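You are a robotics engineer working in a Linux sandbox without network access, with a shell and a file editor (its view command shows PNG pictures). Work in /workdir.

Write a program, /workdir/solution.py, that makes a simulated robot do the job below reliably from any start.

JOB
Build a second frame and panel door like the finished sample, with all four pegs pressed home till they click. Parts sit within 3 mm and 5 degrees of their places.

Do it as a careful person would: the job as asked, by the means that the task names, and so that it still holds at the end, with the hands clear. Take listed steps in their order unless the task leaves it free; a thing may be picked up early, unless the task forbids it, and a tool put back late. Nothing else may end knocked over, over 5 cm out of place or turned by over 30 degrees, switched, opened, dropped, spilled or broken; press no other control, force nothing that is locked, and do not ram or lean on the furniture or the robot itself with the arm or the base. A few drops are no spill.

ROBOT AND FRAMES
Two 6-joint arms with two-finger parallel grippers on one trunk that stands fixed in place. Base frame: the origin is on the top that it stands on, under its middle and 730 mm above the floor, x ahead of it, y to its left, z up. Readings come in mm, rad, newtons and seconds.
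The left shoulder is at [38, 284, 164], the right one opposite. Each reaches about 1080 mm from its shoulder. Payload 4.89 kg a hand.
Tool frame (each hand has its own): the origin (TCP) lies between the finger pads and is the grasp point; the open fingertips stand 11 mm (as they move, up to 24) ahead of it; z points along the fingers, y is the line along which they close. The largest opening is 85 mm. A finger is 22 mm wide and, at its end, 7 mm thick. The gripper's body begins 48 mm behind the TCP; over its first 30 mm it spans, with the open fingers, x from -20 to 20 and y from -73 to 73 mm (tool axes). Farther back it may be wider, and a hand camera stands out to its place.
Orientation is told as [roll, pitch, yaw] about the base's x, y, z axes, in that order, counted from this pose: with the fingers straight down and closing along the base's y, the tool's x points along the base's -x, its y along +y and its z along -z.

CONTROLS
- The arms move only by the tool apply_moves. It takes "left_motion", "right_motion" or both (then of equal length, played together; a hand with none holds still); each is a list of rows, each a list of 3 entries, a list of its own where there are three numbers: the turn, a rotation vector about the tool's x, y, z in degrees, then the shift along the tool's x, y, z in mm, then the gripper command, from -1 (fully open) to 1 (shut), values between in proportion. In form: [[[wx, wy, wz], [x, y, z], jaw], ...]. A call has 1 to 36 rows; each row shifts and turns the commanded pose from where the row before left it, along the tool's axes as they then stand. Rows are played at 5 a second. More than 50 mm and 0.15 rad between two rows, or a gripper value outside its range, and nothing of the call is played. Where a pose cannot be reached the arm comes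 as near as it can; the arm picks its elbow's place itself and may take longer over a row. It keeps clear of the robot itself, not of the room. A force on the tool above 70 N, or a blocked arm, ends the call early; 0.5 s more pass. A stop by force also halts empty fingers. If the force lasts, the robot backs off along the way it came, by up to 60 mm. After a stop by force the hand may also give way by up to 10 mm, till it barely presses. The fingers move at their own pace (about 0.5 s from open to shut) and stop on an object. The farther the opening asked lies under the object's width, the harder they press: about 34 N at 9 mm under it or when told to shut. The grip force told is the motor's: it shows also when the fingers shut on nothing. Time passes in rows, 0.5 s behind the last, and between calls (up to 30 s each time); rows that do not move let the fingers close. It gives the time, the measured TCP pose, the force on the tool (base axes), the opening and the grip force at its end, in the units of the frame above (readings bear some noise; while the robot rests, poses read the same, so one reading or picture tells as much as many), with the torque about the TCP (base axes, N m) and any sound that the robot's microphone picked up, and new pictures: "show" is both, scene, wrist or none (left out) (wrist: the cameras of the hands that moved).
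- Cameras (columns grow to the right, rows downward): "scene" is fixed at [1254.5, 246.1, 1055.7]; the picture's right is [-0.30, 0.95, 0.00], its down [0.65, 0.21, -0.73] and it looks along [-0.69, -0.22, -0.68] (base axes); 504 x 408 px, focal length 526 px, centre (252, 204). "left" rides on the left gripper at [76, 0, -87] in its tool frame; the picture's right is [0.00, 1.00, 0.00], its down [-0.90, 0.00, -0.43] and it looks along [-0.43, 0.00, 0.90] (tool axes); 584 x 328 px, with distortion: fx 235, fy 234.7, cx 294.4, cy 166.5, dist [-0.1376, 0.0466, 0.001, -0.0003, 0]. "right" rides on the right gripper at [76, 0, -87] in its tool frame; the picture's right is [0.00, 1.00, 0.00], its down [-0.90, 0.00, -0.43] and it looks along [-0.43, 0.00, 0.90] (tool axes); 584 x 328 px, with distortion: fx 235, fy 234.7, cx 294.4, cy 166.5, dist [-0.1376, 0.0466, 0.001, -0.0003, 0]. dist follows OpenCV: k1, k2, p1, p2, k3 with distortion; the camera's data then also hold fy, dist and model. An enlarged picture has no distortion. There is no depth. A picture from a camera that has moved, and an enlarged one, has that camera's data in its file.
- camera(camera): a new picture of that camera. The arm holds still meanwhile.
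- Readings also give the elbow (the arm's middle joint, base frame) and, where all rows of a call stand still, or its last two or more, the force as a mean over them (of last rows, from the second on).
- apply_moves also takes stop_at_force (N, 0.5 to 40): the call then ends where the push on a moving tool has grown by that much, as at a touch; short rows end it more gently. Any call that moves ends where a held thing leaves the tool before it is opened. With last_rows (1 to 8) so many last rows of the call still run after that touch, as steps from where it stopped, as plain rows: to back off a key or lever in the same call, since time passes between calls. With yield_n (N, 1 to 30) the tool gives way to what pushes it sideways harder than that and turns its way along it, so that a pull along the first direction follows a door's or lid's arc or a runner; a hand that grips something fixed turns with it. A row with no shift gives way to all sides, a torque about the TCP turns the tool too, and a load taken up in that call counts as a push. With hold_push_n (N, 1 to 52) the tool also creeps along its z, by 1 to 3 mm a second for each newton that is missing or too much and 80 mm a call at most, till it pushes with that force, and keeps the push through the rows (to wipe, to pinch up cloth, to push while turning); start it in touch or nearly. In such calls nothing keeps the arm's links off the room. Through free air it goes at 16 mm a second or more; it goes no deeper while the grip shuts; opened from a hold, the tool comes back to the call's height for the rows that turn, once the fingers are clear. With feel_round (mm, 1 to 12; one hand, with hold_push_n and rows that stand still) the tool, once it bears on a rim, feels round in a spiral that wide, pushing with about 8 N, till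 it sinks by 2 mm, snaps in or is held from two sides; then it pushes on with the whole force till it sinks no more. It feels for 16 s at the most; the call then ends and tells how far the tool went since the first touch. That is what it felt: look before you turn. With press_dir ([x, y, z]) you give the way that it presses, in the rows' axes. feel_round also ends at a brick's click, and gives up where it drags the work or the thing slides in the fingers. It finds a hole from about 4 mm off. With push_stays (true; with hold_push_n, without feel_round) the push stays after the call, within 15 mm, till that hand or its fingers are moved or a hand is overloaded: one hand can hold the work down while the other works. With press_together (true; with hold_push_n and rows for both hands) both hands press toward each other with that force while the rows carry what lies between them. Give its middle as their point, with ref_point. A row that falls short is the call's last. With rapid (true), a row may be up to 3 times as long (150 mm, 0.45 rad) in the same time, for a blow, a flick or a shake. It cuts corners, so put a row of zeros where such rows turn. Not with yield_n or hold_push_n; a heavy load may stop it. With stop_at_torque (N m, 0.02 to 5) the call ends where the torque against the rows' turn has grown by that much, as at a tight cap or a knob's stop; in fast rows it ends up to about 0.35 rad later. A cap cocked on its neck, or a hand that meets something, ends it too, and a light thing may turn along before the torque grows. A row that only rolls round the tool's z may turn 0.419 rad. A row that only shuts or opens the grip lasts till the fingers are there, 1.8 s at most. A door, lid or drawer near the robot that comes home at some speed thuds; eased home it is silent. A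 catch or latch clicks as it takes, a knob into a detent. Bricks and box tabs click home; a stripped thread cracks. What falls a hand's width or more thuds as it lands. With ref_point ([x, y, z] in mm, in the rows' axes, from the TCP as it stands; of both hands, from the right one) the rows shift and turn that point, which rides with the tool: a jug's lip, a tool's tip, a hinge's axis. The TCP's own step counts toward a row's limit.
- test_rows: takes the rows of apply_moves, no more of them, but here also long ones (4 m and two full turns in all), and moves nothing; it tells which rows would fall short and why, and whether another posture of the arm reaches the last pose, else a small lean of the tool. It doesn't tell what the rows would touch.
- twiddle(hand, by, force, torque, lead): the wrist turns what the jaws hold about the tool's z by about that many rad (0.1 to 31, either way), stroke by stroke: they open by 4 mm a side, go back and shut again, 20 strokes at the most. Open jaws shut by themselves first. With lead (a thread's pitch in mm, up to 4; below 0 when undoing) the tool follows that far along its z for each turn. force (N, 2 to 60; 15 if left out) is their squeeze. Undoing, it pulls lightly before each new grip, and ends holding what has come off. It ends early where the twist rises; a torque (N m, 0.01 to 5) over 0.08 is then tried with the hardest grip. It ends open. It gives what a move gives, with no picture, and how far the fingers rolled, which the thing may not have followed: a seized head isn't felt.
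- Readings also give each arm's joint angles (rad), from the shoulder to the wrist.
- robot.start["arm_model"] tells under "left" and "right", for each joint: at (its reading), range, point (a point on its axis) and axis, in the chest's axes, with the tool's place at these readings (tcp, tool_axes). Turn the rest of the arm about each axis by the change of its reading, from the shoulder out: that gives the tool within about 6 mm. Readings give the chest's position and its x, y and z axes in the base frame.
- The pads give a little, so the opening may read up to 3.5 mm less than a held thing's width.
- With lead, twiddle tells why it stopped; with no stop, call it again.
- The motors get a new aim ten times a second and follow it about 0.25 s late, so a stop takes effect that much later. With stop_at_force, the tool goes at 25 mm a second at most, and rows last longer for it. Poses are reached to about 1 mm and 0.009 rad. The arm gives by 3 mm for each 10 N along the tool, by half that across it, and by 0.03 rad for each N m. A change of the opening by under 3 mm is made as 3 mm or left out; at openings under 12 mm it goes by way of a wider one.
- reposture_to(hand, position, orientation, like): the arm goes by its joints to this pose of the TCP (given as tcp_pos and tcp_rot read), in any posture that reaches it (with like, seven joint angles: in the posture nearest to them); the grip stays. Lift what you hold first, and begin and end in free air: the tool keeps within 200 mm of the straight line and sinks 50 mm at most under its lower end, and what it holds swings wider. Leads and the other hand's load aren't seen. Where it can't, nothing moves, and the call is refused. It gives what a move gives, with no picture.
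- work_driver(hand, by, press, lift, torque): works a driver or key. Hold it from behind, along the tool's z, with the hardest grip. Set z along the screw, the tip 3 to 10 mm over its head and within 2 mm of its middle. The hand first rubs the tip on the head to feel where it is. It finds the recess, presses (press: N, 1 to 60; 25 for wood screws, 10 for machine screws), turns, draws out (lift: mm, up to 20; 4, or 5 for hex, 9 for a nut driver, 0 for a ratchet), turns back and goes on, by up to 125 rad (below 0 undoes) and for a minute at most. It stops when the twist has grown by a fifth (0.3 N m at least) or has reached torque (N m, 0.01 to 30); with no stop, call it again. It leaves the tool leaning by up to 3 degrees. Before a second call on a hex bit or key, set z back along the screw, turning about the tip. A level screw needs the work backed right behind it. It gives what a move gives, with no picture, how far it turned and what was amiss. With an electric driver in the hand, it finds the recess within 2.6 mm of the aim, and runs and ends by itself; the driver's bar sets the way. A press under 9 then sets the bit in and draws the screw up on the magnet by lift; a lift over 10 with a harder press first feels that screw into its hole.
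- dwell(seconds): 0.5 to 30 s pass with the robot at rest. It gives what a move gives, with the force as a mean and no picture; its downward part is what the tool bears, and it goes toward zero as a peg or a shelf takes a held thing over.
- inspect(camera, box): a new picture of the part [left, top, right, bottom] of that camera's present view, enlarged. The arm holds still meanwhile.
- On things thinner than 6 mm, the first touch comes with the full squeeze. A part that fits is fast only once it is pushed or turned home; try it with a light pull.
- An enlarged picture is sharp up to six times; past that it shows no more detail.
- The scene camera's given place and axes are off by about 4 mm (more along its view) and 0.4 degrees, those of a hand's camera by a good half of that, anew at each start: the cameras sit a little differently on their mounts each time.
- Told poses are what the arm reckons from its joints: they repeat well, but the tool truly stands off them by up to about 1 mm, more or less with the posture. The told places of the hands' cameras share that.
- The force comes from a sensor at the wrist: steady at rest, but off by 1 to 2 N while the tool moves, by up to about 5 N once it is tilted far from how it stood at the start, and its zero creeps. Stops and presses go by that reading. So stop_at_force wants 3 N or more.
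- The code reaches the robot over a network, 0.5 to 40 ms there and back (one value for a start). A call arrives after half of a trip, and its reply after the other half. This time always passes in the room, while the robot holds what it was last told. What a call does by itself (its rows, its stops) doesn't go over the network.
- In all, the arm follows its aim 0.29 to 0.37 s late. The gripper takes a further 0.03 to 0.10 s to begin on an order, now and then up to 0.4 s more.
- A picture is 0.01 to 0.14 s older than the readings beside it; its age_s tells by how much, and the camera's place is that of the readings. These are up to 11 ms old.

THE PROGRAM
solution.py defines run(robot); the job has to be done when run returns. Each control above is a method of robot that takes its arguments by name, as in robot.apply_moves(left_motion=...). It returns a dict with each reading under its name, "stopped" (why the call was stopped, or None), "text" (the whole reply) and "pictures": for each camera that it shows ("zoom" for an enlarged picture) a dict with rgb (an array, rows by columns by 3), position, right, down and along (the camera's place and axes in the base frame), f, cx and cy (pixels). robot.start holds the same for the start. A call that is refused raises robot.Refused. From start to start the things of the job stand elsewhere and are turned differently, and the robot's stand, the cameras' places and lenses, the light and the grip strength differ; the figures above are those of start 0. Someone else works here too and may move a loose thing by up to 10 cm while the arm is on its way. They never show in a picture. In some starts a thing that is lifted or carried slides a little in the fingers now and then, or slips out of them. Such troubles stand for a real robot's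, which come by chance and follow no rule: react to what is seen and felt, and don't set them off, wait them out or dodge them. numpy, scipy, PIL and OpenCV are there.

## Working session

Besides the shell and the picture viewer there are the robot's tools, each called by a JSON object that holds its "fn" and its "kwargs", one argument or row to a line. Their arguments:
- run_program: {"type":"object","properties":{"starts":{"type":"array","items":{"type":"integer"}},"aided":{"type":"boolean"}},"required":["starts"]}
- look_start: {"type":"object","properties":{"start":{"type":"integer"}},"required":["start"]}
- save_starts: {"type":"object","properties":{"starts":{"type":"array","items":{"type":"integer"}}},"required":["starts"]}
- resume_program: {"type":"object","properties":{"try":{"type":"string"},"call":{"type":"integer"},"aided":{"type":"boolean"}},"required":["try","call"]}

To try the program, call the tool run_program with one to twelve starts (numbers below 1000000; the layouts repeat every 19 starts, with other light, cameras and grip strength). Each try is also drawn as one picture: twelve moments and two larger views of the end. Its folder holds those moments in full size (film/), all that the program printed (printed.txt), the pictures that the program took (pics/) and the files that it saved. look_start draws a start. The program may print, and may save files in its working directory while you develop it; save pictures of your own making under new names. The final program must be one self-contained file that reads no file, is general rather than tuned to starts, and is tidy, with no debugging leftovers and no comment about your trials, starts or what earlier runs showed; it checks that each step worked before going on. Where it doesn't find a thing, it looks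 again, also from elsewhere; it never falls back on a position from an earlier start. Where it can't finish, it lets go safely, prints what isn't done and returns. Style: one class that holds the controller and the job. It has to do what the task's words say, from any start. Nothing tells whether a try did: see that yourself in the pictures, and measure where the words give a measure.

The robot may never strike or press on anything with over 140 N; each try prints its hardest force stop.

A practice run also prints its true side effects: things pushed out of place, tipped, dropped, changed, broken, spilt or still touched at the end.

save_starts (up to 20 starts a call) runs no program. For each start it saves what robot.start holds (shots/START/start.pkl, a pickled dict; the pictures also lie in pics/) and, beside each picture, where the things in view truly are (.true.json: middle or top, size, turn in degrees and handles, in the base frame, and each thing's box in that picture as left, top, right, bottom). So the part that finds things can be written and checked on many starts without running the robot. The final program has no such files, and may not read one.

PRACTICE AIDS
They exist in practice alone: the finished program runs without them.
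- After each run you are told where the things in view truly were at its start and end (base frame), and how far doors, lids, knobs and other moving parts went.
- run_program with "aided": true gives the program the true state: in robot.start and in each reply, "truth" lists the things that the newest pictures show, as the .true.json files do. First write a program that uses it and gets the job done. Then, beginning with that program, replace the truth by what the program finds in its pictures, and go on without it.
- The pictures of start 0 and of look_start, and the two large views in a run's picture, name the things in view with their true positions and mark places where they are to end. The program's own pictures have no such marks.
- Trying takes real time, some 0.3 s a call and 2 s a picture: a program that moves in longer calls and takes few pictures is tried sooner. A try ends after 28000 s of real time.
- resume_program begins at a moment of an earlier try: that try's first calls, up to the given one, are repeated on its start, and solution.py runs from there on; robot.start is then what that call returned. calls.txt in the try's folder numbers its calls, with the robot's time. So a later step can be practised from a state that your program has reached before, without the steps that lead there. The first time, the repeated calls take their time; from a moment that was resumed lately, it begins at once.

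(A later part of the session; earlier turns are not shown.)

```bash
cd /workdir; ls; ls runs | tail -20; wc -l src/*.py; df -h . | tail -1; cat dev/lg.sh; grep -n "MOST_SETBACKS" src/*.py
```

```text
__pycache__
dev
pics
runs
shots
solution.py
src
start0
048_start73
048_start74
048_start75
048_start88
048_start89
048_start90
048_start91
048_start92
049_start76
049_start77
049_start78
049_start79
049_start80
049_start81
049_start82
049_start83
049_start84
049_start85
049_start86
049_start87
   104 src/00_head.py
   135 src/10_geom.py
   466 src/20_vision.py
   272 src/30_arm.py
   286 src/40_scene.py
   363 src/50_handle.py
   485 src/60_job.py
  2111 total
/dev/vda        252G  4.9G   77G   6% /
#!/bin/bash
# dev/lg.sh [run [from to]] : compact log; with a call range, all lines of it
d=/workdir/runs/$1; [ -d $d ] || d=$(ls -d /workdir/runs/$1* | tail -1)
if [ -n "$2" ]; then awk -v a=$2 -v b=$3 '$1>=a && $1<=b' $d/log.txt | grep -v -E ' relocate <| examine_peg <| take <| bring_over '
else grep -v -E "${X:-zzzz}| snap | relocate <| examine_peg <| take <| trim err| jaw | approach | confirm True| make_room| loosen| set_down| complete_parts| inspect_door| STEP| bring_over | fit_part | find_groove| no travel| park| let_go| feel .* 5 ok| put_aside" $d/log.txt; fi | sed -E 's/^ *([0-9]+) +[0-9]+ +/\1 /; s/ fn//g; s/ s0.00//g; s/ 22.0 y/ y/g' | cut -c1-${W:-150}
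src/00_head.py:36:MOST_SETBACKS = 8       # in a row
src/60_job.py:478:            if setbacks == MOST_SETBACKS:
```

```bash
cd /workdir; cat src/00_head.py src/60_job.py
```

```text
"""Builds a frame and panel door from loose parts, against the fence of the parts board.

One stile goes to the fence, three rails and two panels slide into it, the other stile closes the
frame, and four pegs are stood in the holes and pressed till they click; a peg that stays silent
is taken to another hole. Things are found by matching their edges in the hand cameras' pictures.

Lengths are in mm, angles in degrees and forces in N, in the robot's base frame.
A part's own frame has x along its length, y across it (a single groove faces +y) and z up.
A peg's x runs from its head to its tip. A step that goes wrong raises RuntimeError.
"""
import functools
import itertools
import math
from types import SimpleNamespace

import cv2
import numpy as np
from scipy.optimize import linprog
from scipy.spatial.transform import Rotation

HANDS = ("left", "right")
SIDE = {"left": 1, "right": -1}
UP = np.array([0.0, 0.0, 1.0])
FINGERS_DOWN = np.diag([-1.0, 1.0, -1.0])

BOARD_TOP = 11.0
PART_MID = 22.0
PART_TOP = 33.0
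CLEAR_HEIGHT = 95.0     # a TCP this high passes over everything on the board, also with a load
ELBOW_LIMIT = -120.0    # the elbows stay ahead of this x, off the window behind the robot
WRIST_LIMIT = 90.0      # the wrists stay ahead of this x, off the robot's trunk
TABLE = (np.array([350.0, 0.0]), (290, 760))    # middle and reach of the area that is searched
CALIBRATION_POSES = [(-130, 0, 200), (-45, 0, 200), (45, 0, 200), (130, 0, 200), (90, 25, 260), (0, 0, 130)]
NUDGES = [(0, y, yaw) for y in (-3, 0, 3) for yaw in (-2, 0, 2)] + [(-3, 0, 0), (3, 0, 0)]     # x, y and turn
MOST_STEPS = 60
MOST_SETBACKS = 8       # in a row

# Each kind is a union of boxes about its middle (the jaws take the first), with holes (x, y, z of
# the rim), its colour, and the height of its middle when it lies on the board.
KINDS = {
    "stile": dict(boxes=[(272, 45, 22)], holes=[(-113.5, 8.5, 11), (113.5, 8.5, 11)], tint="pine", mid=PART_MID),
    "wide rail": dict(boxes=[(138, 45, 22), (194, 27, 6)], holes=[(-83, 0, 3), (83, 0, 3)], tint="pine", mid=PART_MID),
    "narrow rail": dict(boxes=[(138, 40, 22), (194, 22, 6)], holes=[], tint="pine", mid=PART_MID),
    "panel": dict(boxes=[(117, 50, 22), (152, 85, 6)], holes=[], tint="red", mid=PART_MID),
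    "peg": dict(boxes=[(33, 10, 10)], holes=[], tint="dark", mid=15.4),
    "sample": dict(boxes=[(272, 228, 22)], holes=[], tint="pine", mid=PART_MID),
    "block": dict(boxes=[(150, 36, 18)], holes=[(x, 0, 9) for x in (-54, -18, 18, 54)], tint="white", mid=20.0),
    "fence": dict(boxes=[(262, 15, 5)], holes=[], tint="white", mid=13.5),
    "board": dict(boxes=[(350, 1060, 11)], holes=[], tint="blue", mid=5.5),
}
PARTS_LIST = {"stile": 2, "wide rail": 2, "narrow rail": 1, "panel": 2}
WOODEN = tuple(PARTS_LIST)
OVER_TENONS = 4.4       # fingertips this far over a part's middle plane pass over tenons and tongues
SHALLOW_GRIP = 5.8      # with the fingertips this far over it, the fingers' backs pass over other parts
GRIP_DEPTH = {"stile": -3.5, "wide rail": -6.0, "narrow rail": -6.0, "panel": OVER_TENONS}
HOLE_RADIUS = 4.3
PEG_PROFILE = [(-16.5, 4.0), (-14.8, 5.0), (-4.5, 5.0), (-4.49, 4.0), (13.3, 4.0), (16.5, 2.4)]  # x, radius
PEG_SLOPE = 3.0         # of a peg that lies on its head and its tip
PEG_PITCHES = (0, -20, 20, -35, 35, -48, 48)     # of the fingers, when they pick a peg up
FENCE_OFFSET = -48.0    # of the fence from the board's middle, along the board's y
DOOR_SPANS = ((-190, 190), (-60, 290))      # the door and the room round it, from the fence's middle
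WORK_SPANS = ((-165, 165), (-20, 385))      # where parts are laid down and slid in

# The door in the first stile's frame: kind, x, y, the headings that fit, how far out a part is laid
# down, and how far out it still is when the jaws let go and the fingertips push it on.
SLOTS = {
    "near rail": ("wide rail", -113.5, 91.5, (-90,), 37.0, 0.0),
    "far rail": ("wide rail", 113.5, 91.5, (90,), 37.0, 0.0),
    "middle rail": ("narrow rail", 0.0, 91.5, (90, -90), 37.0, 0.0),
    "near panel": ("panel", -55.5, 91.5, (90, -90), 181.0, 42.0),
    "far panel": ("panel", 55.5, 91.5, (90, -90), 181.0, 42.0),
    "second stile": ("stile", 0.0, 183.0, (180,), 42.0, 15.0),
}
RAILS = ("near rail", "middle rail", "far rail")
PEG_HOLES = list(itertools.product(("first stile", "second stile"), (0, 1)))
HOLE_SEARCH = [(0.7, 0), (2.4, 0), (-1, 0), (1.5, 1.4), (1.5, -1.4), (-0.2, 1.4), (-0.2, -1.4), (4, 0), (-2.7, 0)]


class DoorBuilder:
    """Drives the two arms, one at a time, through the job."""

    def __init__(self, robot):
        self.robot = robot
        self.reply = robot.start
        self.mount = {hand: np.zeros(6) for hand in HANDS}      # shift and turn of each camera on its hand
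        self.balance = {hand: np.zeros(3, np.float32) for hand in HANDS}
        self.aim = {hand: self.pose(hand) for hand in HANDS}
        self.jaw = {hand: 85.0 for hand in HANDS}
        self.lens = {hand: self.lens_of(hand, robot.start["pictures"][hand]) for hand in HANDS}
        self.base = {hand: np.add(robot.start["chest position"], robot.start["arm_model"][hand]["point"][0])
                     for hand in HANDS}
        self.edge_tables = {}
        self.parked = set()
        self.hand = "left"          # the one at work
        self.load = None            # what it holds
        self.fall = None            # where a load was last lost
        self.misses = []            # the hand poses at which a grasp has failed
        self.clicks = 0
        self.things = []
        self.board = self.fence = None
        self.door = {}              # the parts that are in place, by slot
        self.pegged = set()         # the holes whose pegs have clicked
        self.standing = None        # a peg that stands in a hole and has not clicked


    # ------------------------------------------------------------------ the frame and the panels

    def places(self, slot, gap=0.0):
        """The poses that a part may have in this slot, or this far out of it."""
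        if slot == "first stile":
            return [self.beside(self.fence, "stile", 0, 30 + gap, 0)]
        kind, x, y, headings, _, _ = SLOTS[slot]
        return [self.beside(self.door["first stile"], kind, x, y + gap, yaw) for yaw in headings]

    def axes(self):
        """The door's axes: x along the first stile, y away from the fence."""
        return self.door.get("first stile", self.fence).rot

    @staticmethod
    def gaps(slot):
        return SLOTS[slot][4:] if slot in SLOTS else (7.0, 0.0)

    def nearest_place(self, part, slot):
        return self.copy(max(self.places(slot), key=lambda place: np.sum(place.rot * part.rot)))

    def misfit(self, part, slot):
        """How far a part is out of a slot, and how far the worse of its ends is to one side."""
        place = self.nearest_place(part, slot)
        half = KINDS[part.kind]["boxes"][-1][0] / 2
        offs = np.array([part.pos - place.pos + end * half * (part.rot[:, 0] - place.rot[:, 0]) for end in (-1, 1)])
        offs = offs @ self.axes()
        if slot == "first stile":
            return offs[:, 1].max(), max(abs(offs[:, 0].mean()) - 15, np.ptp(offs[:, 1]))
        return offs[:, 1].max(), max(np.abs(offs[:, 0]).max(), np.ptp(offs[:, 1]))

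    def area(self, x_span, y_span):
        """A box over the board, from spans measured from the fence's middle."""
        middle = self.fence.pos + self.fence.rot @ [np.mean(x_span), np.mean(y_span), 0]
        return middle, self.fence.rot, np.array([np.ptp(x_span) / 2, np.ptp(y_span) / 2, 60])

    def lane(self, slot):
        """The box that a part and the fingers sweep on the way into a slot."""
        gap = 10.0 if slot == "first stile" else SLOTS[slot][4]
        local = (self.extent(self.places(slot)[:1] + self.places(slot, gap)[:1]) - self.fence.pos) @ self.fence.rot
        low, high = local.min(axis=0), local.max(axis=0)
        aside, behind = (7, 16) if "stile" in slot else (6, 6) if "panel" in slot else (16, 6)
        return self.area((low[0] - aside, high[0] + aside), (low[1] - 4, high[1] + behind))

    def intruders(self, box, part):
        """The wooden parts that lie on others, and the loose things but this part that reach into a box."""
        return [thing for thing in self.loose(*WOODEN, "peg") if self.is_raised(thing)
                or thing is not part and self.distance(self.footprint(thing), [box]).min() < 0]

    def inspect_door(self):
        """Measures the door and all that lies on its part of the board."""
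        zone = self.area((-150, 150), (-10, 310))
        view = self.look(self.corners(zone) * [1, 1, 0] + PART_MID * UP, 330 * UP, border=0.0)
        stile = self.door.get("first stile")
        if len(self.door) > 1 and self.best_fit(stile, [view], self.others(stile), (4, 2.5, 1.5, 1)).support < 0.7:
            self.follow_door()
        for slot, part in self.door.items():
            if part.kind == "panel":
                place = self.nearest_place(part, slot)
                part.pos, part.rot = place.pos, place.rot
        shown = [thing for thing in self.things if thing.kind in WOODEN + ("fence",)
                 and self.visible(view, self.footprint(thing) + 12 * UP, self.others(thing)).mean() > 0.7]
        matched = [thing for thing in shown if self.refit(thing, [view])]
        if matched:
            mount = self.mount[self.hand]
            self.fit(matched, [view], self.without(self.things, matched), (1.5, 1.2, 1), hand=self.hand)
            self.mount[self.hand] = mount
        self.add_pegs([view])
        for part in self.without(shown, matched + [self.fence]):
            if not (part.fitted and part.support > 0.4 or self.enclosed(part)):
                self.relocate(part)

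    def follow_door(self):
        """Finds the first stile again, and takes along the door's parts that have moved with it."""
        stile, parts = self.door["first stile"], [thing for thing in self.things if thing.fitted]
        views, rest = self.views_round(stile.pos + 50 * stile.rot[:, 1]), self.others(*parts)
        parallel = [found for found in self.find(views, ["stile"], 2, stile.pos[:2], (260, 260), rest)
                    if abs(found.rot[:, 0] @ stile.rot[:, 0]) > 0.8 and np.linalg.norm(found.pos - stile.pos) < 130]
        if parallel:
            found = min(parallel, key=lambda found: found.pos @ stile.rot[:, 1])
            turn = self.turned((self.heading(found) - self.heading(stile) + 90) % 180 - 90)
            moved = [self.new_part(p.kind, found.pos + turn @ (p.pos - stile.pos), turn @ p.rot) for p in parts]
            for part, there in zip(parts, moved):
                here = self.fit([self.copy(part)], views, self.others(part), (2, 1.2))
                if part.hole or self.fit([there], views, rest + moved, (3, 2, 1.2)).support > here.support:
                    part.pos, part.rot = there.pos, there.rot

    def enclosed(self, part):
        """Whether a part is held in the closed frame."""
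        return part.fitted and part.kind != "stile" and "second stile" in self.door

    def review(self):
        """Takes the parts that have left their slots off the list of those in place. Tells whether any has."""
        count = len(self.door)
        pinned = [thing.hole[0] for thing in self.things if thing.hole]
        for slot, part in reversed(list(self.door.items())):
            gap, aside = self.misfit(part, slot)
            held = slot in pinned or self.enclosed(part) or slot == "first stile" and self.joined(part)
            if not held and (not self.is_flat(part) or abs(gap) > 7 or aside > (7 if part.kind == "stile" else 14)):
                self.unfit(part)
        return len(self.door) < count

    def make_room(self, box, part):
        """Moves loose things other than this part out of a box, and out of the whole work area if it can."""
        for _ in range(8):
            things = sorted(self.intruders(box, part), key=lambda thing: (thing.kind == "peg", -thing.pos[2]))
            if not things:
                return
            for thing, keep_off in itertools.product(things, (self.area(*WORK_SPANS), box)):
                try:
                    self.put_aside(thing, [keep_off, box])
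                    break
                except RuntimeError:
                    if self.load or self.without([thing], self.things):
                        raise
        raise RuntimeError("the way into the door cannot be cleared")

    def clear_pegs(self):
        """Takes the pegs out of the work area while there is room round them."""
        for _ in PEG_HOLES:
            for peg in self.intruders(self.area((-150, 150), (0, 240)), None):
                if peg.kind == "peg" and self.graspable(peg):
                    self.put_aside(peg, [self.area(*WORK_SPANS)])
                    break

    def tenon_offsets(self):
        """How far the free end of each rail is to one side of its place."""
        stile = self.door["first stile"]
        ends = [[(self.door[slot].pos + end * self.door[slot].rot[:, 0] - stile.pos) @ stile.rot for end in (-97, 97)]
                for slot in RAILS]
        return np.array([max(pair, key=lambda end: end[1])[0] - SLOTS[slot][1] for slot, pair in zip(RAILS, ends)])

    def slide_grasps(self, part, slot):
        """Ways to grip a part that keep the fingers out of the door's way."""
        outer = np.sign(part.rot[:, 0] @ self.axes()[:, 1])
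        widths = [box[1] for box in KINDS[part.kind]["boxes"]]
        if slot in RAILS:
            return (self.cross_grasps(-30 * outer, widths[0], GRIP_DEPTH[part.kind], 9.0 * part.fitted)
                    + self.cross_grasps(92 * outer, widths[1], -4.0, 6.0))
        if part.kind == "panel":
            return self.cross_grasps(45 * outer, widths[0], OVER_TENONS)
        depth = OVER_TENONS if slot in SLOTS else GRIP_DEPTH[part.kind]
        return [way for along in (0, -55, 55) for way in self.cross_grasps(along, widths[0], depth, abs(along) / 10)]

    def slide(self, part, slot):
        """Grips a part that lies before its slot and slides it in over the board, feeling for the way."""
        sideways, outward, _ = self.axes().T
        start_gap, end_gap = self.gaps(slot)
        seen, home = self.copy(part), self.nearest_place(part, slot)
        if slot == "first stile":
            home.pos += sideways * np.clip((part.pos - home.pos) @ sideways, -12, 12)
        elif slot == "second stile":
            home.pos += sideways * self.tenon_offsets().mean()
        end = self.new_part(part.kind, home.pos + max(end_gap, 1.0) * outward, home.rot)
        plan = self.take(part, lambda: [end], lambda: self.slide_grasps(part, slot))
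        if not plan:
            return None
        self.load = None
        if np.linalg.norm(part.pos - seen.pos) > 4:
            return self.release(plan.wide)
        home.pos += (part.pos - seen.pos) * [1, 1, 0]
        self.refit(part, [self.snap(self.extent([part]), 25.0)], (2.5, 1.5, 1, 0.8))
< truncated lines 267-270 >
...n @ rot
        goal[2] = pos[2] + np.clip((self.reply[f"{self.hand}_wrist_force"][2] - plan.idle - 0.5) / 7, 0, 0.6)
        if 8 < gap < start_gap - 5 and self.misfit(seen, slot)[1] > 2.5:
            self.feel(pos + (start_gap - gap) * outward, 15.0)
            gap = start_gap
        for shift in (0.0, 0.0, 1.0, -1.0, 2.0, -2.0):
            self.trim(goal + shift * sideways + gap * outward, rot)
            self.feel(goal + shift * sideways + (end_gap or -2.0) * outward, 7.0, rot, step=2.5)
            gap = (self.pose(self.hand)[0] - goal) @ outward
            if gap < end_gap + 3:
                break
            gap += 2.5
        else:
            gap = start_gap
            self.feel(goal + gap * outward, 15.0)
        self.aim[self.hand] = self.pose(self.hand)
        part.pos, part.rot = home.pos + max(gap, 0.0) * outward, home.rot
        return self.release(plan.release)

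    def square_rails(self):
        """Swings the rails' free ends to where the second stile's mortises will meet them."""
        for _ in range(5):
            offsets = self.tenon_offsets()
            if np.ptp(offsets) < 1.4 and np.abs(offsets).max() < 2:
                return
            slot = RAILS[np.abs(offsets).argmax()]
            self.slide(self.door[slot], slot)
            self.inspect_door()

    def shove(self, part, slot, along, force):
        """Pushes a part home with the side of the shut fingers, at this point along the fence from its middle."""
        sideways, outward, _ = self.axes().T
        half = np.max((self.extent([part]) - part.pos) @ outward)
        contact = (half + 11) * outward + along * sideways + (14.5 + self.fingertip(0) - PART_MID) * UP
        start = part.pos + contact + 5 * outward
        place = self.places(slot)[0].pos
        end = start + ((place + contact - start) @ outward - (0 if part.kind == "panel" else 6)) * outward
        self.come_shut(start + 26 * UP, self.heading(self.door["first stile"]) + np.array([90, -90]), [start, end])
        if not self.feel(start, 5.0, step=3.0):
            raise RuntimeError("something lies behind the door")
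        self.feel(end, force)
        gap = (self.pose(self.hand)[0] - contact - place) @ outward
        part.pos = part.pos + (max(gap, 0) - (part.pos - place) @ outward) * outward
        self.move(self.aim[self.hand][0] + 4 * outward)
        self.rise()

    def push_home(self, part, slot):
        for along, force in [(0.0, 7.0)] if part.kind == "panel" else [(0.0, 14.0), (-90.0, 10.0), (90.0, 10.0)]:
            self.shove(part, slot, along, force)

    def choose(self, slots):
        """The slot and loose part to go on with: one that lies before its slot, else the least hindered."""
        def effort(pair):
            slot, part = pair
            gap, aside = self.misfit(part, slot)
            return 1000 * len(self.intruders(self.lane(slot), part)) + 500 * (aside > 6) + abs(gap) + aside

        pairs = [(slot, part) for slot in slots for part in self.loose(SLOTS[slot][0] if slot in SLOTS else "stile")]
        return min(pairs, key=effort)

    def fit_part(self, slots):
        """Fits a part into one of these slots."""
        slot, part = self.choose(slots)
        start_gap, end_gap = self.gaps(slot)
        for tries in range(8):
            self.make_room(self.lane(slot), part)
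            if not part.sided:
                self.find_groove(part)
            gap, aside = self.misfit(part, slot)
            if not (-4 < gap < start_gap + 10 and aside < (14 if self.joined(part) else 8) and self.is_flat(part)):
                self.carry(part, self.places(slot, start_gap))
            elif not part.sided:
                continue
            elif gap < 1.6 + 0.15 * tries and (part.kind == "panel" or aside < 1.8 + 0.1 * tries):
                part.fitted = True
                self.door[slot] = part
                return
            else:
                if slot == "second stile" and gap > start_gap - 5:
                    self.square_rails()
                if gap > end_gap + 4 or not end_gap:
                    self.slide(part, slot)
                if end_gap and self.misfit(part, slot)[0] < end_gap + 4:
                    self.push_home(part, slot)
            self.inspect_door()
            if self.review():
                return
        raise RuntimeError(f"the {slot} does not go home")

    # ------------------------------------------------------------------ the pegs

    def hole(self, name):
        """The middle of a peg hole's rim."""
        stile = self.door[name[0]]
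        return stile.pos + stile.rot @ KINDS["stile"]["holes"][name[1]]

    def measure_hole(self, name):
        """Measures a hole, with its stile, from where the hand is."""
        self.refit(self.door[name[0]], [self.snap(self.hole(name)[None], 35.0)], (3, 2, 1.5, 1, 0.8))
        return self.hole(name)

    def upright_in(self, name, depth):
        """The poses of a peg that stands this deep in a hole."""
        middle = self.hole(name) + (16.5 - depth) * UP
        return [self.new_part("peg", middle, self.turned(yaw, 90)) for yaw in range(0, 360, 30)]

    def head_grasps(self, peg):
        """Ways to take a peg by its head so that it can be stood in a hole."""
        if peg.rot[2, 0] < -0.95:
            return self.peg_grasps(peg)
        if abs(peg.rot[2, 0]) > 0.15 or abs(peg.pos[2] - KINDS["peg"]["mid"]) > 2:
            return []
        return [self.grasp(self.tool(180, 60), np.array([-7.8, 0, -3.8]), 10, (12,), 0)]

    def hovering(self, plan, name, height):
        """The hand's pose when the tip of the peg that it holds is this high over a hole."""
        return self.holding(self.new_part("peg", self.hole(name) + (16.5 + height) * UP, plan.target.rot), plan.grasp)

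    def stand_peg(self, name):
        """Picks a loose peg up and stands it in this hole."""
        if not self.loose("peg"):
            self.search_pegs()

        def ready(peg):
            grasps = [grasp for grasp in self.head_grasps(peg) if not self.missed(peg, grasp)]
            return any(self.plans(peg, self.upright_in(name, 10), grasps))

        def effort(peg):
            return -1 if ready(peg) else getattr(self.graspable(peg), "cost", 99)

        peg = min(self.loose("peg"), key=effort)
        for _ in range(3):
            if not ready(peg):
                self.put_aside(peg, [self.area(*DOOR_SPANS)], self.fence.pos + self.fence.rot @ [30, -140, 0])
            self.examine_peg(peg)
            if ready(peg):
                break
        plan = self.take(peg, lambda: self.upright_in(name, 10), lambda: self.head_grasps(peg))
        pos, rot = self.pose(self.hand)
        plan.grasp.rot = peg.rot.T @ rot
        plan.grasp.pos = plan.grasp.rot @ ((pos - peg.pos) @ rot * [1, 0, 1])
        self.bring_over(plan, plan.target)
        self.move(*self.hovering(plan, name, 9.0))
        if self.slope(peg) < 45 and self.check_load(plan) > 3.5:
            raise RuntimeError("a peg has slid in the fingers")
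        self.insert_peg(plan, name)

    def shift_peg(self, name):
        """Draws the standing peg out and stands it in another hole, unless it is so fast that the door comes along."""
        peg, origin = self.standing, self.standing.hole
        plan = self.take(peg, lambda: self.upright_in(name, 10), lambda: self.head_grasps(peg))
        pos = self.aim[self.hand][0]
        self.standing, peg.hole, peg.fitted = None, None, False
        drawn = self.feel(pos + 24 * UP, 8.0)
        if self.grips(plan) and (not drawn or self.reply[f"{self.hand}_wrist_force"][2] < plan.idle - 1.5):
            self.measure_hole(origin)
            if not drawn or self.door[origin[0]].support < 0.5:
                self.feel(pos, 8.0)
                self.standing, peg.hole, peg.fitted = peg, origin, True
                self.release(plan.release)
                raise RuntimeError("a peg does not come out")
        self.bring_over(plan, plan.target)
        self.move(*self.hovering(plan, name, 9.0))
        self.insert_peg(plan, name)

    def insert_peg(self, plan, name):
        """Feels for a hole with the tip of the held peg, and lets the peg go in it."""
        self.measure_hole(name)
        pos, rot = self.hovering(plan, name, 2.0)
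        ways = np.array([self.unit(rot[:, 0] * [1, 1, 0]), rot[:, 1]])
        for shift in np.array(HOLE_SEARCH) @ ways:
            self.trim(pos + shift, rot)
            self.feel(pos + shift - 12 * UP, 4.0, step=1.0)
            if 4.5 < pos[2] - self.pose(self.hand)[0][2] < 10:
                self.feel(pos + shift - 12 * UP, 7.0, step=1.0)
            depth = pos[2] - 2 - self.pose(self.hand)[0][2]
            if depth > 6:
                break
            self.move(self.aim[self.hand][0] + (depth + 2) * UP)
        else:
            raise RuntimeError("a peg does not find its hole")
        peg = self.standing = plan.part
        peg.pos, peg.rot = self.hole(name) + (16.5 - depth) * UP, plan.target.rot
        peg.hole, peg.fitted = name, True
        self.load = None
        self.set_jaw(plan.release)
        self.move(self.aim[self.hand][0] - 22 * rot[:, 2])
        self.rise()

    def press_peg(self):
        """Presses the standing peg with the shut fingertips, harder and harder, and listens for its click."""
        peg, clicks = self.standing, self.clicks
        rim = self.hole(peg.hole) + self.fingertip(0) * UP
        self.come_shut(rim + 32 * UP, range(-180, 180, 30))
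        if self.feel(rim + 8 * UP, 5.0):
            self.things, self.standing = self.others(peg), None
            raise RuntimeError("no peg stands in the hole")
        for force in (20, 35, 52):
            if self.clicks == clicks:
                self.press(force)
        proud = self.ease_off() - rim[2]
        peg.pos[2] = PART_TOP + proud - 15.5
        if proud > 16.5:
            self.push_home(self.door["second stile"], "second stile")
            raise RuntimeError("a peg does not go down")
        if self.clicks > clicks:
            self.pegged.add(peg.hole)
            self.standing = None
        else:
            peg.tried.add(peg.hole)

    def fit_peg(self, holes):
        """Takes a peg to one of these free holes after the other, till it clicks in one."""
        if self.misfit(self.door["second stile"], "second stile")[0] > 0.9:
            self.push_home(self.door["second stile"], "second stile")
        self.make_room(self.area((-136, 136), (8, 235)), None)
        if not self.standing:
            self.stand_peg(holes[0])
        peg = self.standing
        while self.standing:
            untried = [name for name in holes if name not in peg.tried]
            if not untried:
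                peg.tried.clear()
                raise RuntimeError("a peg clicks in none of the holes")
            if peg.hole not in untried:
                self.shift_peg(min(untried, key=lambda name: np.linalg.norm(self.hole(name) - peg.pos)))
            self.press_peg()

    # ------------------------------------------------------------------ the job

    def missing(self):
        slots = [slot for slot in ("first stile", *SLOTS) if slot not in self.door]
        return slots, [name for name in PEG_HOLES if name not in self.pegged]

    def next_step(self):
        """Fits one more part or peg: first stile, rails, panels, second stile, pegs."""
        self.review()
        slots, holes = self.missing()
        if not slots:
            self.fit_peg(holes)
            return self.inspect_door()
        if slots[0] == "first stile":
            self.clear_pegs()
        stage = slots[0].split()[-1]
        return self.fit_part([slot for slot in slots if slot.endswith(stage)] if stage != "stile" else slots[:1])

    def put_back(self):
        """Lays the load down where it was taken; a peg that stood upright goes to a free place."""
        plan, place = self.load, self.copy(self.load.part)
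        if place.kind == "peg" and abs(self.slope(place)) > 45:
            free = self.free_places(plan.part, [self.area(*DOOR_SPANS)], place.pos)
            targets = [self.laid_like(place, spot) for spot in itertools.islice(free, 12)]
            place = getattr(next(self.plans(place, targets, [plan.grasp], [self.hand]), None), "target", place)
        plan.release = plan.wide
        self.bring_over(plan, place)
        self.set_down(plan, place, math.inf)

    def let_go(self):
        """Puts back whatever is held, or else down under the hand, and lifts the hand clear."""
        plan = self.load
        if plan and self.grips(plan):
            self.attempt(self.put_back)
        if self.load:
            self.things, self.fall = self.others(plan.part), self.aim[self.hand][0]
            if self.grips(plan):
                self.feel(self.fall * [1, 1, 0], 5.0, step=3.0)
                self.set_jaw(plan.wide)
        elif self.opening() > self.jaw[self.hand] + 2:
            self.set_jaw(self.opening() + 8)
        self.load = None
        self.rise()

    def attempt(self, *steps):
        """Runs these steps till one goes wrong. Tells whether none did."""
        try:
            for step in steps:
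                step()
        except (RuntimeError, ValueError, cv2.error, self.robot.Refused) as trouble:
            print(f"Setback: {trouble}")
            return False
        return True

    def amiss(self):
        """The slots whose parts are more than a little out of place."""
        return [slot for slot, part in self.door.items() if slot in SLOTS and max(self.misfit(part, slot)) > 2.8]

    def close_up(self):
        """Pushes the finished door together once more if a part stands out."""
        if self.amiss():
            self.push_home(self.door["second stile"], "second stile")
            self.inspect_door()

    def report(self):
        """Prints what is not done, if anything."""
        slots, holes = self.missing()
        faults = [f"the {slot} is not fitted" for slot in slots] + [f"the {slot} sits askew" for slot in self.amiss()]
        faults += [f"{len(holes)} of the pegs have not clicked"] if holes else []
        print(f"Not done: {'; '.join(faults)}." if faults else "The door is built and all four pegs have clicked.")

    def build(self):
        """Does the job step by step. After a setback it lets go and looks the whole table over again."""
        self.attempt(self.park)
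        self.hand = "right"
        recovery, setbacks = [self.survey, self.inspect_door], 0
        for _ in range(MOST_STEPS):
            if self.attempt(*recovery, self.next_step):
                recovery, setbacks = [], 0
            else:
                recovery, setbacks = [self.let_go, self.survey, self.inspect_door], setbacks + 1
            if not any(self.missing()):
                self.attempt(self.close_up)
                break
            if setbacks == MOST_SETBACKS:
                break
        self.attempt(self.let_go, self.park)
        self.report()


def run(robot):
    DoorBuilder(robot).build()
```

```bash
cd /workdir; W=170 dev/lg.sh 049_start81 215 420 | head -150
```

```text
217 trim err [0.0 0.6 -0.1] 0.46
218 feel [479.2 -171.4 37.5] 5 ok [0.3 0.6 0.7] F [-0.1 -0.7 0.3]
219 jaw 46.50 46.8 F [0.1, -0.6, 0.6]
220 jaw 33.00 45.2 F [-0.5, -0.2, 0.6]
223 !! INJECTED DROP of wide rail at [361.5 -36.8 95.0] R(4.1,0.0)
224 jaw 70.00 69.8 F [-0.4, -1.3, 0.8]
225 jaw 33.00 33.1 F [-0.2, -0.8, 0.7]
225 !! a move was stopped: injected drop
225 let_go
225 survey
228 snap 57 left eye [525.2 110.3 434.4] f362
231 snap 58 left eye [525.3 390.6 433.8] f361
234 snap 59 left eye [425.5 380.2 433.6] f360
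237 snap 60 left eye [362.5 109.5 434.7] f362
237 park
242 snap 61 right eye [521.1 -110.7 432.6] f360
245 snap 62 right eye [520.8 -391.3 433.0] f360
248 snap 63 right eye [420.7 -380.7 432.5] f359
251 snap 64 right eye [360.5 -110.3 433.3] f360
251 complete_parts
254 snap 65 right eye [346.9 -92.1 375.9] f313
257 snap 66 right eye [417.6 18.8 374.9] f321
257 near <wide rail 361.2 -32.2 43.9 y3.6 t4.8 s0.82> d[0.2 0.8 -0.1] y3
257 <sample 347.9 -407.5 y0.2> 
257 <block 232.0 -171.9 20.0 y-90.0 s0.96> 
257 <stile 347.0 498.2 y-179.9 s1.00> d[-1.0 0.2 0.0] y-90
257 <stile 347.0 -18.1 y0.2 s0.97> d[-0.0 -0.1 0.0] y90
257 <narrow rail 347.0 73.6 y-90.2 s1.00> d[-1.0 -0.4 0.0] y90
257 <wide rail 460.3 73.6 y90.1 s1.00> d[-0.7 -0.4 -0.0] y90
257 <panel 458.6 354.9 y-4.7 s0.91> d[-0.4 -0.1 -0.0] y-5
257 <board 358.5 0.4 5.5 y0.0 s0.65> 
257 <fence 359.6 -47.6 13.5 y0.1> 
257 <panel 248.2 334.3 y-22.7 s0.95> d[-0.8 0.3 -0.0] y157
257 <wide rail 361.2 -32.2 43.9 y3.6 t4.8 s0.82> d[0.2 0.8 -0.1] y3
257 <peg 218.0 -73.0 15.8 y-87.3 t3.0 s0.86> d[-1.0 0.0 0.8] y-177
257 <peg 189.8 -207.7 15.8 y7.5 t3.0 s0.86> d[0.8 0.3 1.8] y97 t90
257 <peg 266.4 -192.6 15.8 y69.8 t3.0 s0.84> d[0.4 -0.6 0.8] y-7
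257 inspect_door
260 snap 67 right eye [360.0 101.9 355.9] f330
260 door first :<stile 347.0 -18.1 y0.2 s0.97>d[-0.0 -0.1 0.0] y90 far ra:[0.3 0.6] middle:[0.4 1.1]
260 === STEP, state saved
260 fit_part (near rail)
260 choose (near rail <wide rail 361.5 -33.0 43.6 y3.5 t4.8 s0.72>)
260 make_room ([233.1 92.6 13.5] R(0.1,-180.0) [38.7 120.5 60.0]) <wide rail 361.5 -33.0 43.6 y3.5 t4.8 s0.72>
260 put_aside <wide rail 361.5 -33.0 43.6 y3.5 t4.8 s0.72> (([359.4 134.9 13.5] R(0.1,-180.0) [165.0 202.5 60.0]) ([233.1 92.6 13.5] R(0.1,-180.0) [38.7 120.5 60.0]))
260 loosen <wide rail 361.5 -33.0 43.6 y3.5 t4.8 s0.72>
260 carry <wide rail 361.5 -33.0 43.6 y3.5 t4.8 s0.72> (<wide rail 408.6 -134.6 y0.0> <wide rail 408.6 -134.6 y-180.0>)
260 loosen <wide rail 361.5 -33.0 43.6 y3.5 t4.8 s0.72>
262 approach <plan right g[0.0 0.0 15.5] w45 wide67 rel67 c0.2> [361.5 -34.3 104.0] R(3.5,-0.0)
263 snap 68 right eye [286.3 -46.4 193.8] f244
263 confirm True <wide rail 361.0 -32.1 43.6 y3.5 t4.8 s0.79> d[0.0 0.9 -0.4] y3
265 snap 69 right eye [285.8 -45.9 173.7] f228
265 confirm True <wide rail 361.1 -32.3 43.6 y3.5 t4.8 s0.89> d[0.1 0.7 -0.4] y3
268 trim err [0.3 0.6 0.2] 0.34
269 feel [361.2 -33.6 59.0] 5 ok [0.5 0.7 0.1] F [0.2 0.7 0.3]
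270 jaw 46.50 46.4 F [0.0, 0.7, 0.3]
271 jaw 33.00 48.8 F [-0.3, 0.7, 0.3]
272 jaw 67.00 66.7 F [-0.4, 0.7, 0.1]
276 snap 70 right eye [347.3 -86.7 374.7] f312
279 snap 71 right eye [418.6 23.6 374.8] f321
279 near <wide rail 275.9 40.1 y-3.7 s0.72> d[-84.1 65.1 -3.0] y8 t6
279 relocated <wide rail 275.9 40.1 y-3.7 s0.72> d[-84.1 65.1 -3.0] y8 t6
279 find_groove <wide rail 275.9 40.1 y-3.7 s0.72>
282 snap 72 right eye [282.6 165.8 210.3] f474
282 contrast 0.544266
285 snap 73 right eye [269.4 -85.9 210.1] f339
285 contrast 0.063210964
285 groove True <wide rail 275.7 40.3 y-3.4 s0.71> d[-84.3 65.3 -3.0] y8 t6
285 misfit near rail [58.0 181.8]
285 carry <wide rail 275.7 40.3 y-3.4 s0.71> (<wide rail 233.1 110.1 y-89.8>)
285 loosen <wide rail 275.7 40.3 y-3.4 s0.71>
289 feel [275.7 40.3 52.9] 4 STOP [0.2 0.3 3.8] F [-0.1 0.9 0.4]
290 robot: [] 8.0 56.2
295 snap 74 right eye [242.3 -13.1 375.4] f312
298 snap 75 right eye [313.7 96.8 374.6] f320
298 near None None
298 unfit <wide rail 255.7 41.5 y-3.4 s0.71>
298 !! a wide rail is not where it was seen
298 let_go
298 survey
301 snap 76 right eye [523.6 -110.2 431.9] f361
304 snap 77 right eye [523.4 -390.4 432.8] f361
307 snap 78 right eye [423.4 -379.7 432.4] f361
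310 snap 79 right eye [363.2 -109.7 432.8] f361
310 park
315 snap 80 left eye [522.6 109.9 433.6] f358
318 snap 81 left eye [521.9 390.2 433.8] f360
321 snap 82 left eye [421.8 380.2 433.7] f358
324 snap 83 left eye [362.2 110.1 433.6] f360
324 complete_parts
327 snap 84 left eye [346.9 -92.4 376.4] f311
330 snap 85 left eye [418.8 18.2 375.9] f320
330 near <wide rail 428.0 126.5 y84.1 s0.71> d[-1.0 0.5 -0.0] y84
330 <sample 347.9 -407.5 y0.2> 
330 <block 232.0 -171.9 20.0 y-90.0 s0.96> 
330 <stile 347.2 498.2 y-179.9 s1.00> d[-0.8 0.2 0.0] y-90
330 <stile 347.0 -18.1 y0.2 s0.97> d[42.0 -55.1 0.0] y86
330 <narrow rail 347.3 73.8 y-90.1 s1.00> d[32.3 -55.2 0.0] y84
330 <wide rail 460.5 74.0 y90.0 s0.96> d[31.5 -52.0 -0.0] y84
330 <panel 458.5 354.9 y-4.7 s0.91> d[-0.5 -0.1 -0.0] y-5
330 <board 358.5 0.4 5.5 y0.0> 
330 <fence 358.7 -47.9 13.5 y0.1 s0.95> 
330 <panel 248.2 334.0 y-22.7 s0.91> d[-0.8 -0.0 -0.0] y157
330 <narrow rail 315.1 129.6 y83.7 s0.79> d[0.1 0.6 0.0] y84
330 <wide rail 428.0 126.5 y84.1 s0.71> d[-1.0 0.5 -0.0] y84
330 <peg 217.7 -72.9 15.8 y-89.7 t3.0 s0.74> d[-1.3 0.1 0.8] y-177
330 <peg 190.1 -207.7 15.8 y7.2 t3.0 s0.84> d[1.1 0.3 1.8] y97 t90
330 <peg 266.5 -192.4 15.8 y69.8 t3.0 s0.87> d[0.5 -0.4 0.8] y-7
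330 inspect_door
333 snap 86 left eye [358.9 101.9 356.0] f328
333 follow_door
336 snap 87 left eye [332.8 -23.5 376.5] f310
339 snap 88 left eye [403.6 86.4 375.5] f320
339 door first :<stile 304.8 36.9 23.0 y-4.2 s0.65>d[-0.2 -0.1 1.0] y86 far ra:[6.5 5.4] middle:[1.2 6.3]
339 === STEP, state saved
339 fit_part (near rail)
339 choose (near rail <wide rail 428.0 126.5 y84.1 s0.71>)
339 make_room ([199.6 155.8 13.5] R(0.1,-180.0) [45.0 121.2 60.0]) <wide rail 428.0 126.5 y84.1 s0.71>
339 find_groove <wide rail 428.0 126.5 y84.1 s0.71>
342 snap 89 left eye [302.6 139.3 212.4] f712
342 contrast None
345 snap 90 left eye [553.8 115.9 209.5] f330
345 contrast 0.054648876
345 groove False <wide rail 428.0 126.4 y84.1 s1.00> d[-1.0 0.4 -0.0] y84
345 misfit near rail [200.7 387.9]
345 carry <wide rail 428.0 126.4 y84.1 s1.00> (<wide rail 200.9 173.3 y-94.2>)
345 loosen <wide rail 428.0 126.4 y84.1 s1.00>
349 feel [428.0 126.4 52.9] 4 STOP [-1.5 -0.2 3.1] F [-0.4 -0.4 0.6]
350 robot: [] 8.0 55.6
355 snap 91 left eye [434.3 68.9 376.9] f312
358 snap 92 left eye [505.5 179.3 375.7] f320
358 near <wide rail 464.5 122.8 y79.3 s0.86> d[-0.5 -0.2 -0.0] y79
358 relocated <wide rail 464.5 122.8 y79.3 s0.86> d[-0.5 -0.2 -0.0] y79
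362 feel [464.5 122.8 52.9] 4 STOP [-0.7 0.1 3.0] F [-0.3 -0.4 1.0]
363 robot: [] 8.0 55.7
368 snap 93 left eye [471.4 63.8 376.4] f310
371 snap 94 left eye [542.1 174.3 375.8] f320
371 near <wide rail 499.7 115.8 y75.6 s0.79> d[-0.3 -0.2 -0.0] y75
371 relocated <wide rail 499.7 115.8 y75.6 s0.79> d[-0.3 -0.2 -0.0] y75
371 park
375 approach <plan right g[0.0 0.0 15.5] w45 wide59 rel67 c5.8> [499.7 115.8 95.0] R(75.6,0.0)
376 snap 95 right eye [481.4 42.4 184.3] f252
376 confirm True <wide rail 499.9 115.7 y75.7 s0.72> d[-0.1 -0.3 -0.0] y75
378 snap 96 right eye [481.6 42.4 149.2] f225
378 confirm True <wide rail 500.0 115.8 y75.7 s0.68> d[-0.0 -0.2 0.0] y75
381 trim err [0.3 0.4 0.6] 0.23
382 feel [500.0 115.8 37.5] 5 ok [0.6 0.2 0.8] F [-0.3 0.1 0.2]
383 jaw 46.50 47.2 F [-0.3, 0.2, 0.4]
384 jaw 33.00 44.9 F [0.4, 0.6, 0.1]
388 snap 97 right eye [206.2 249.4 185.6] f213
```

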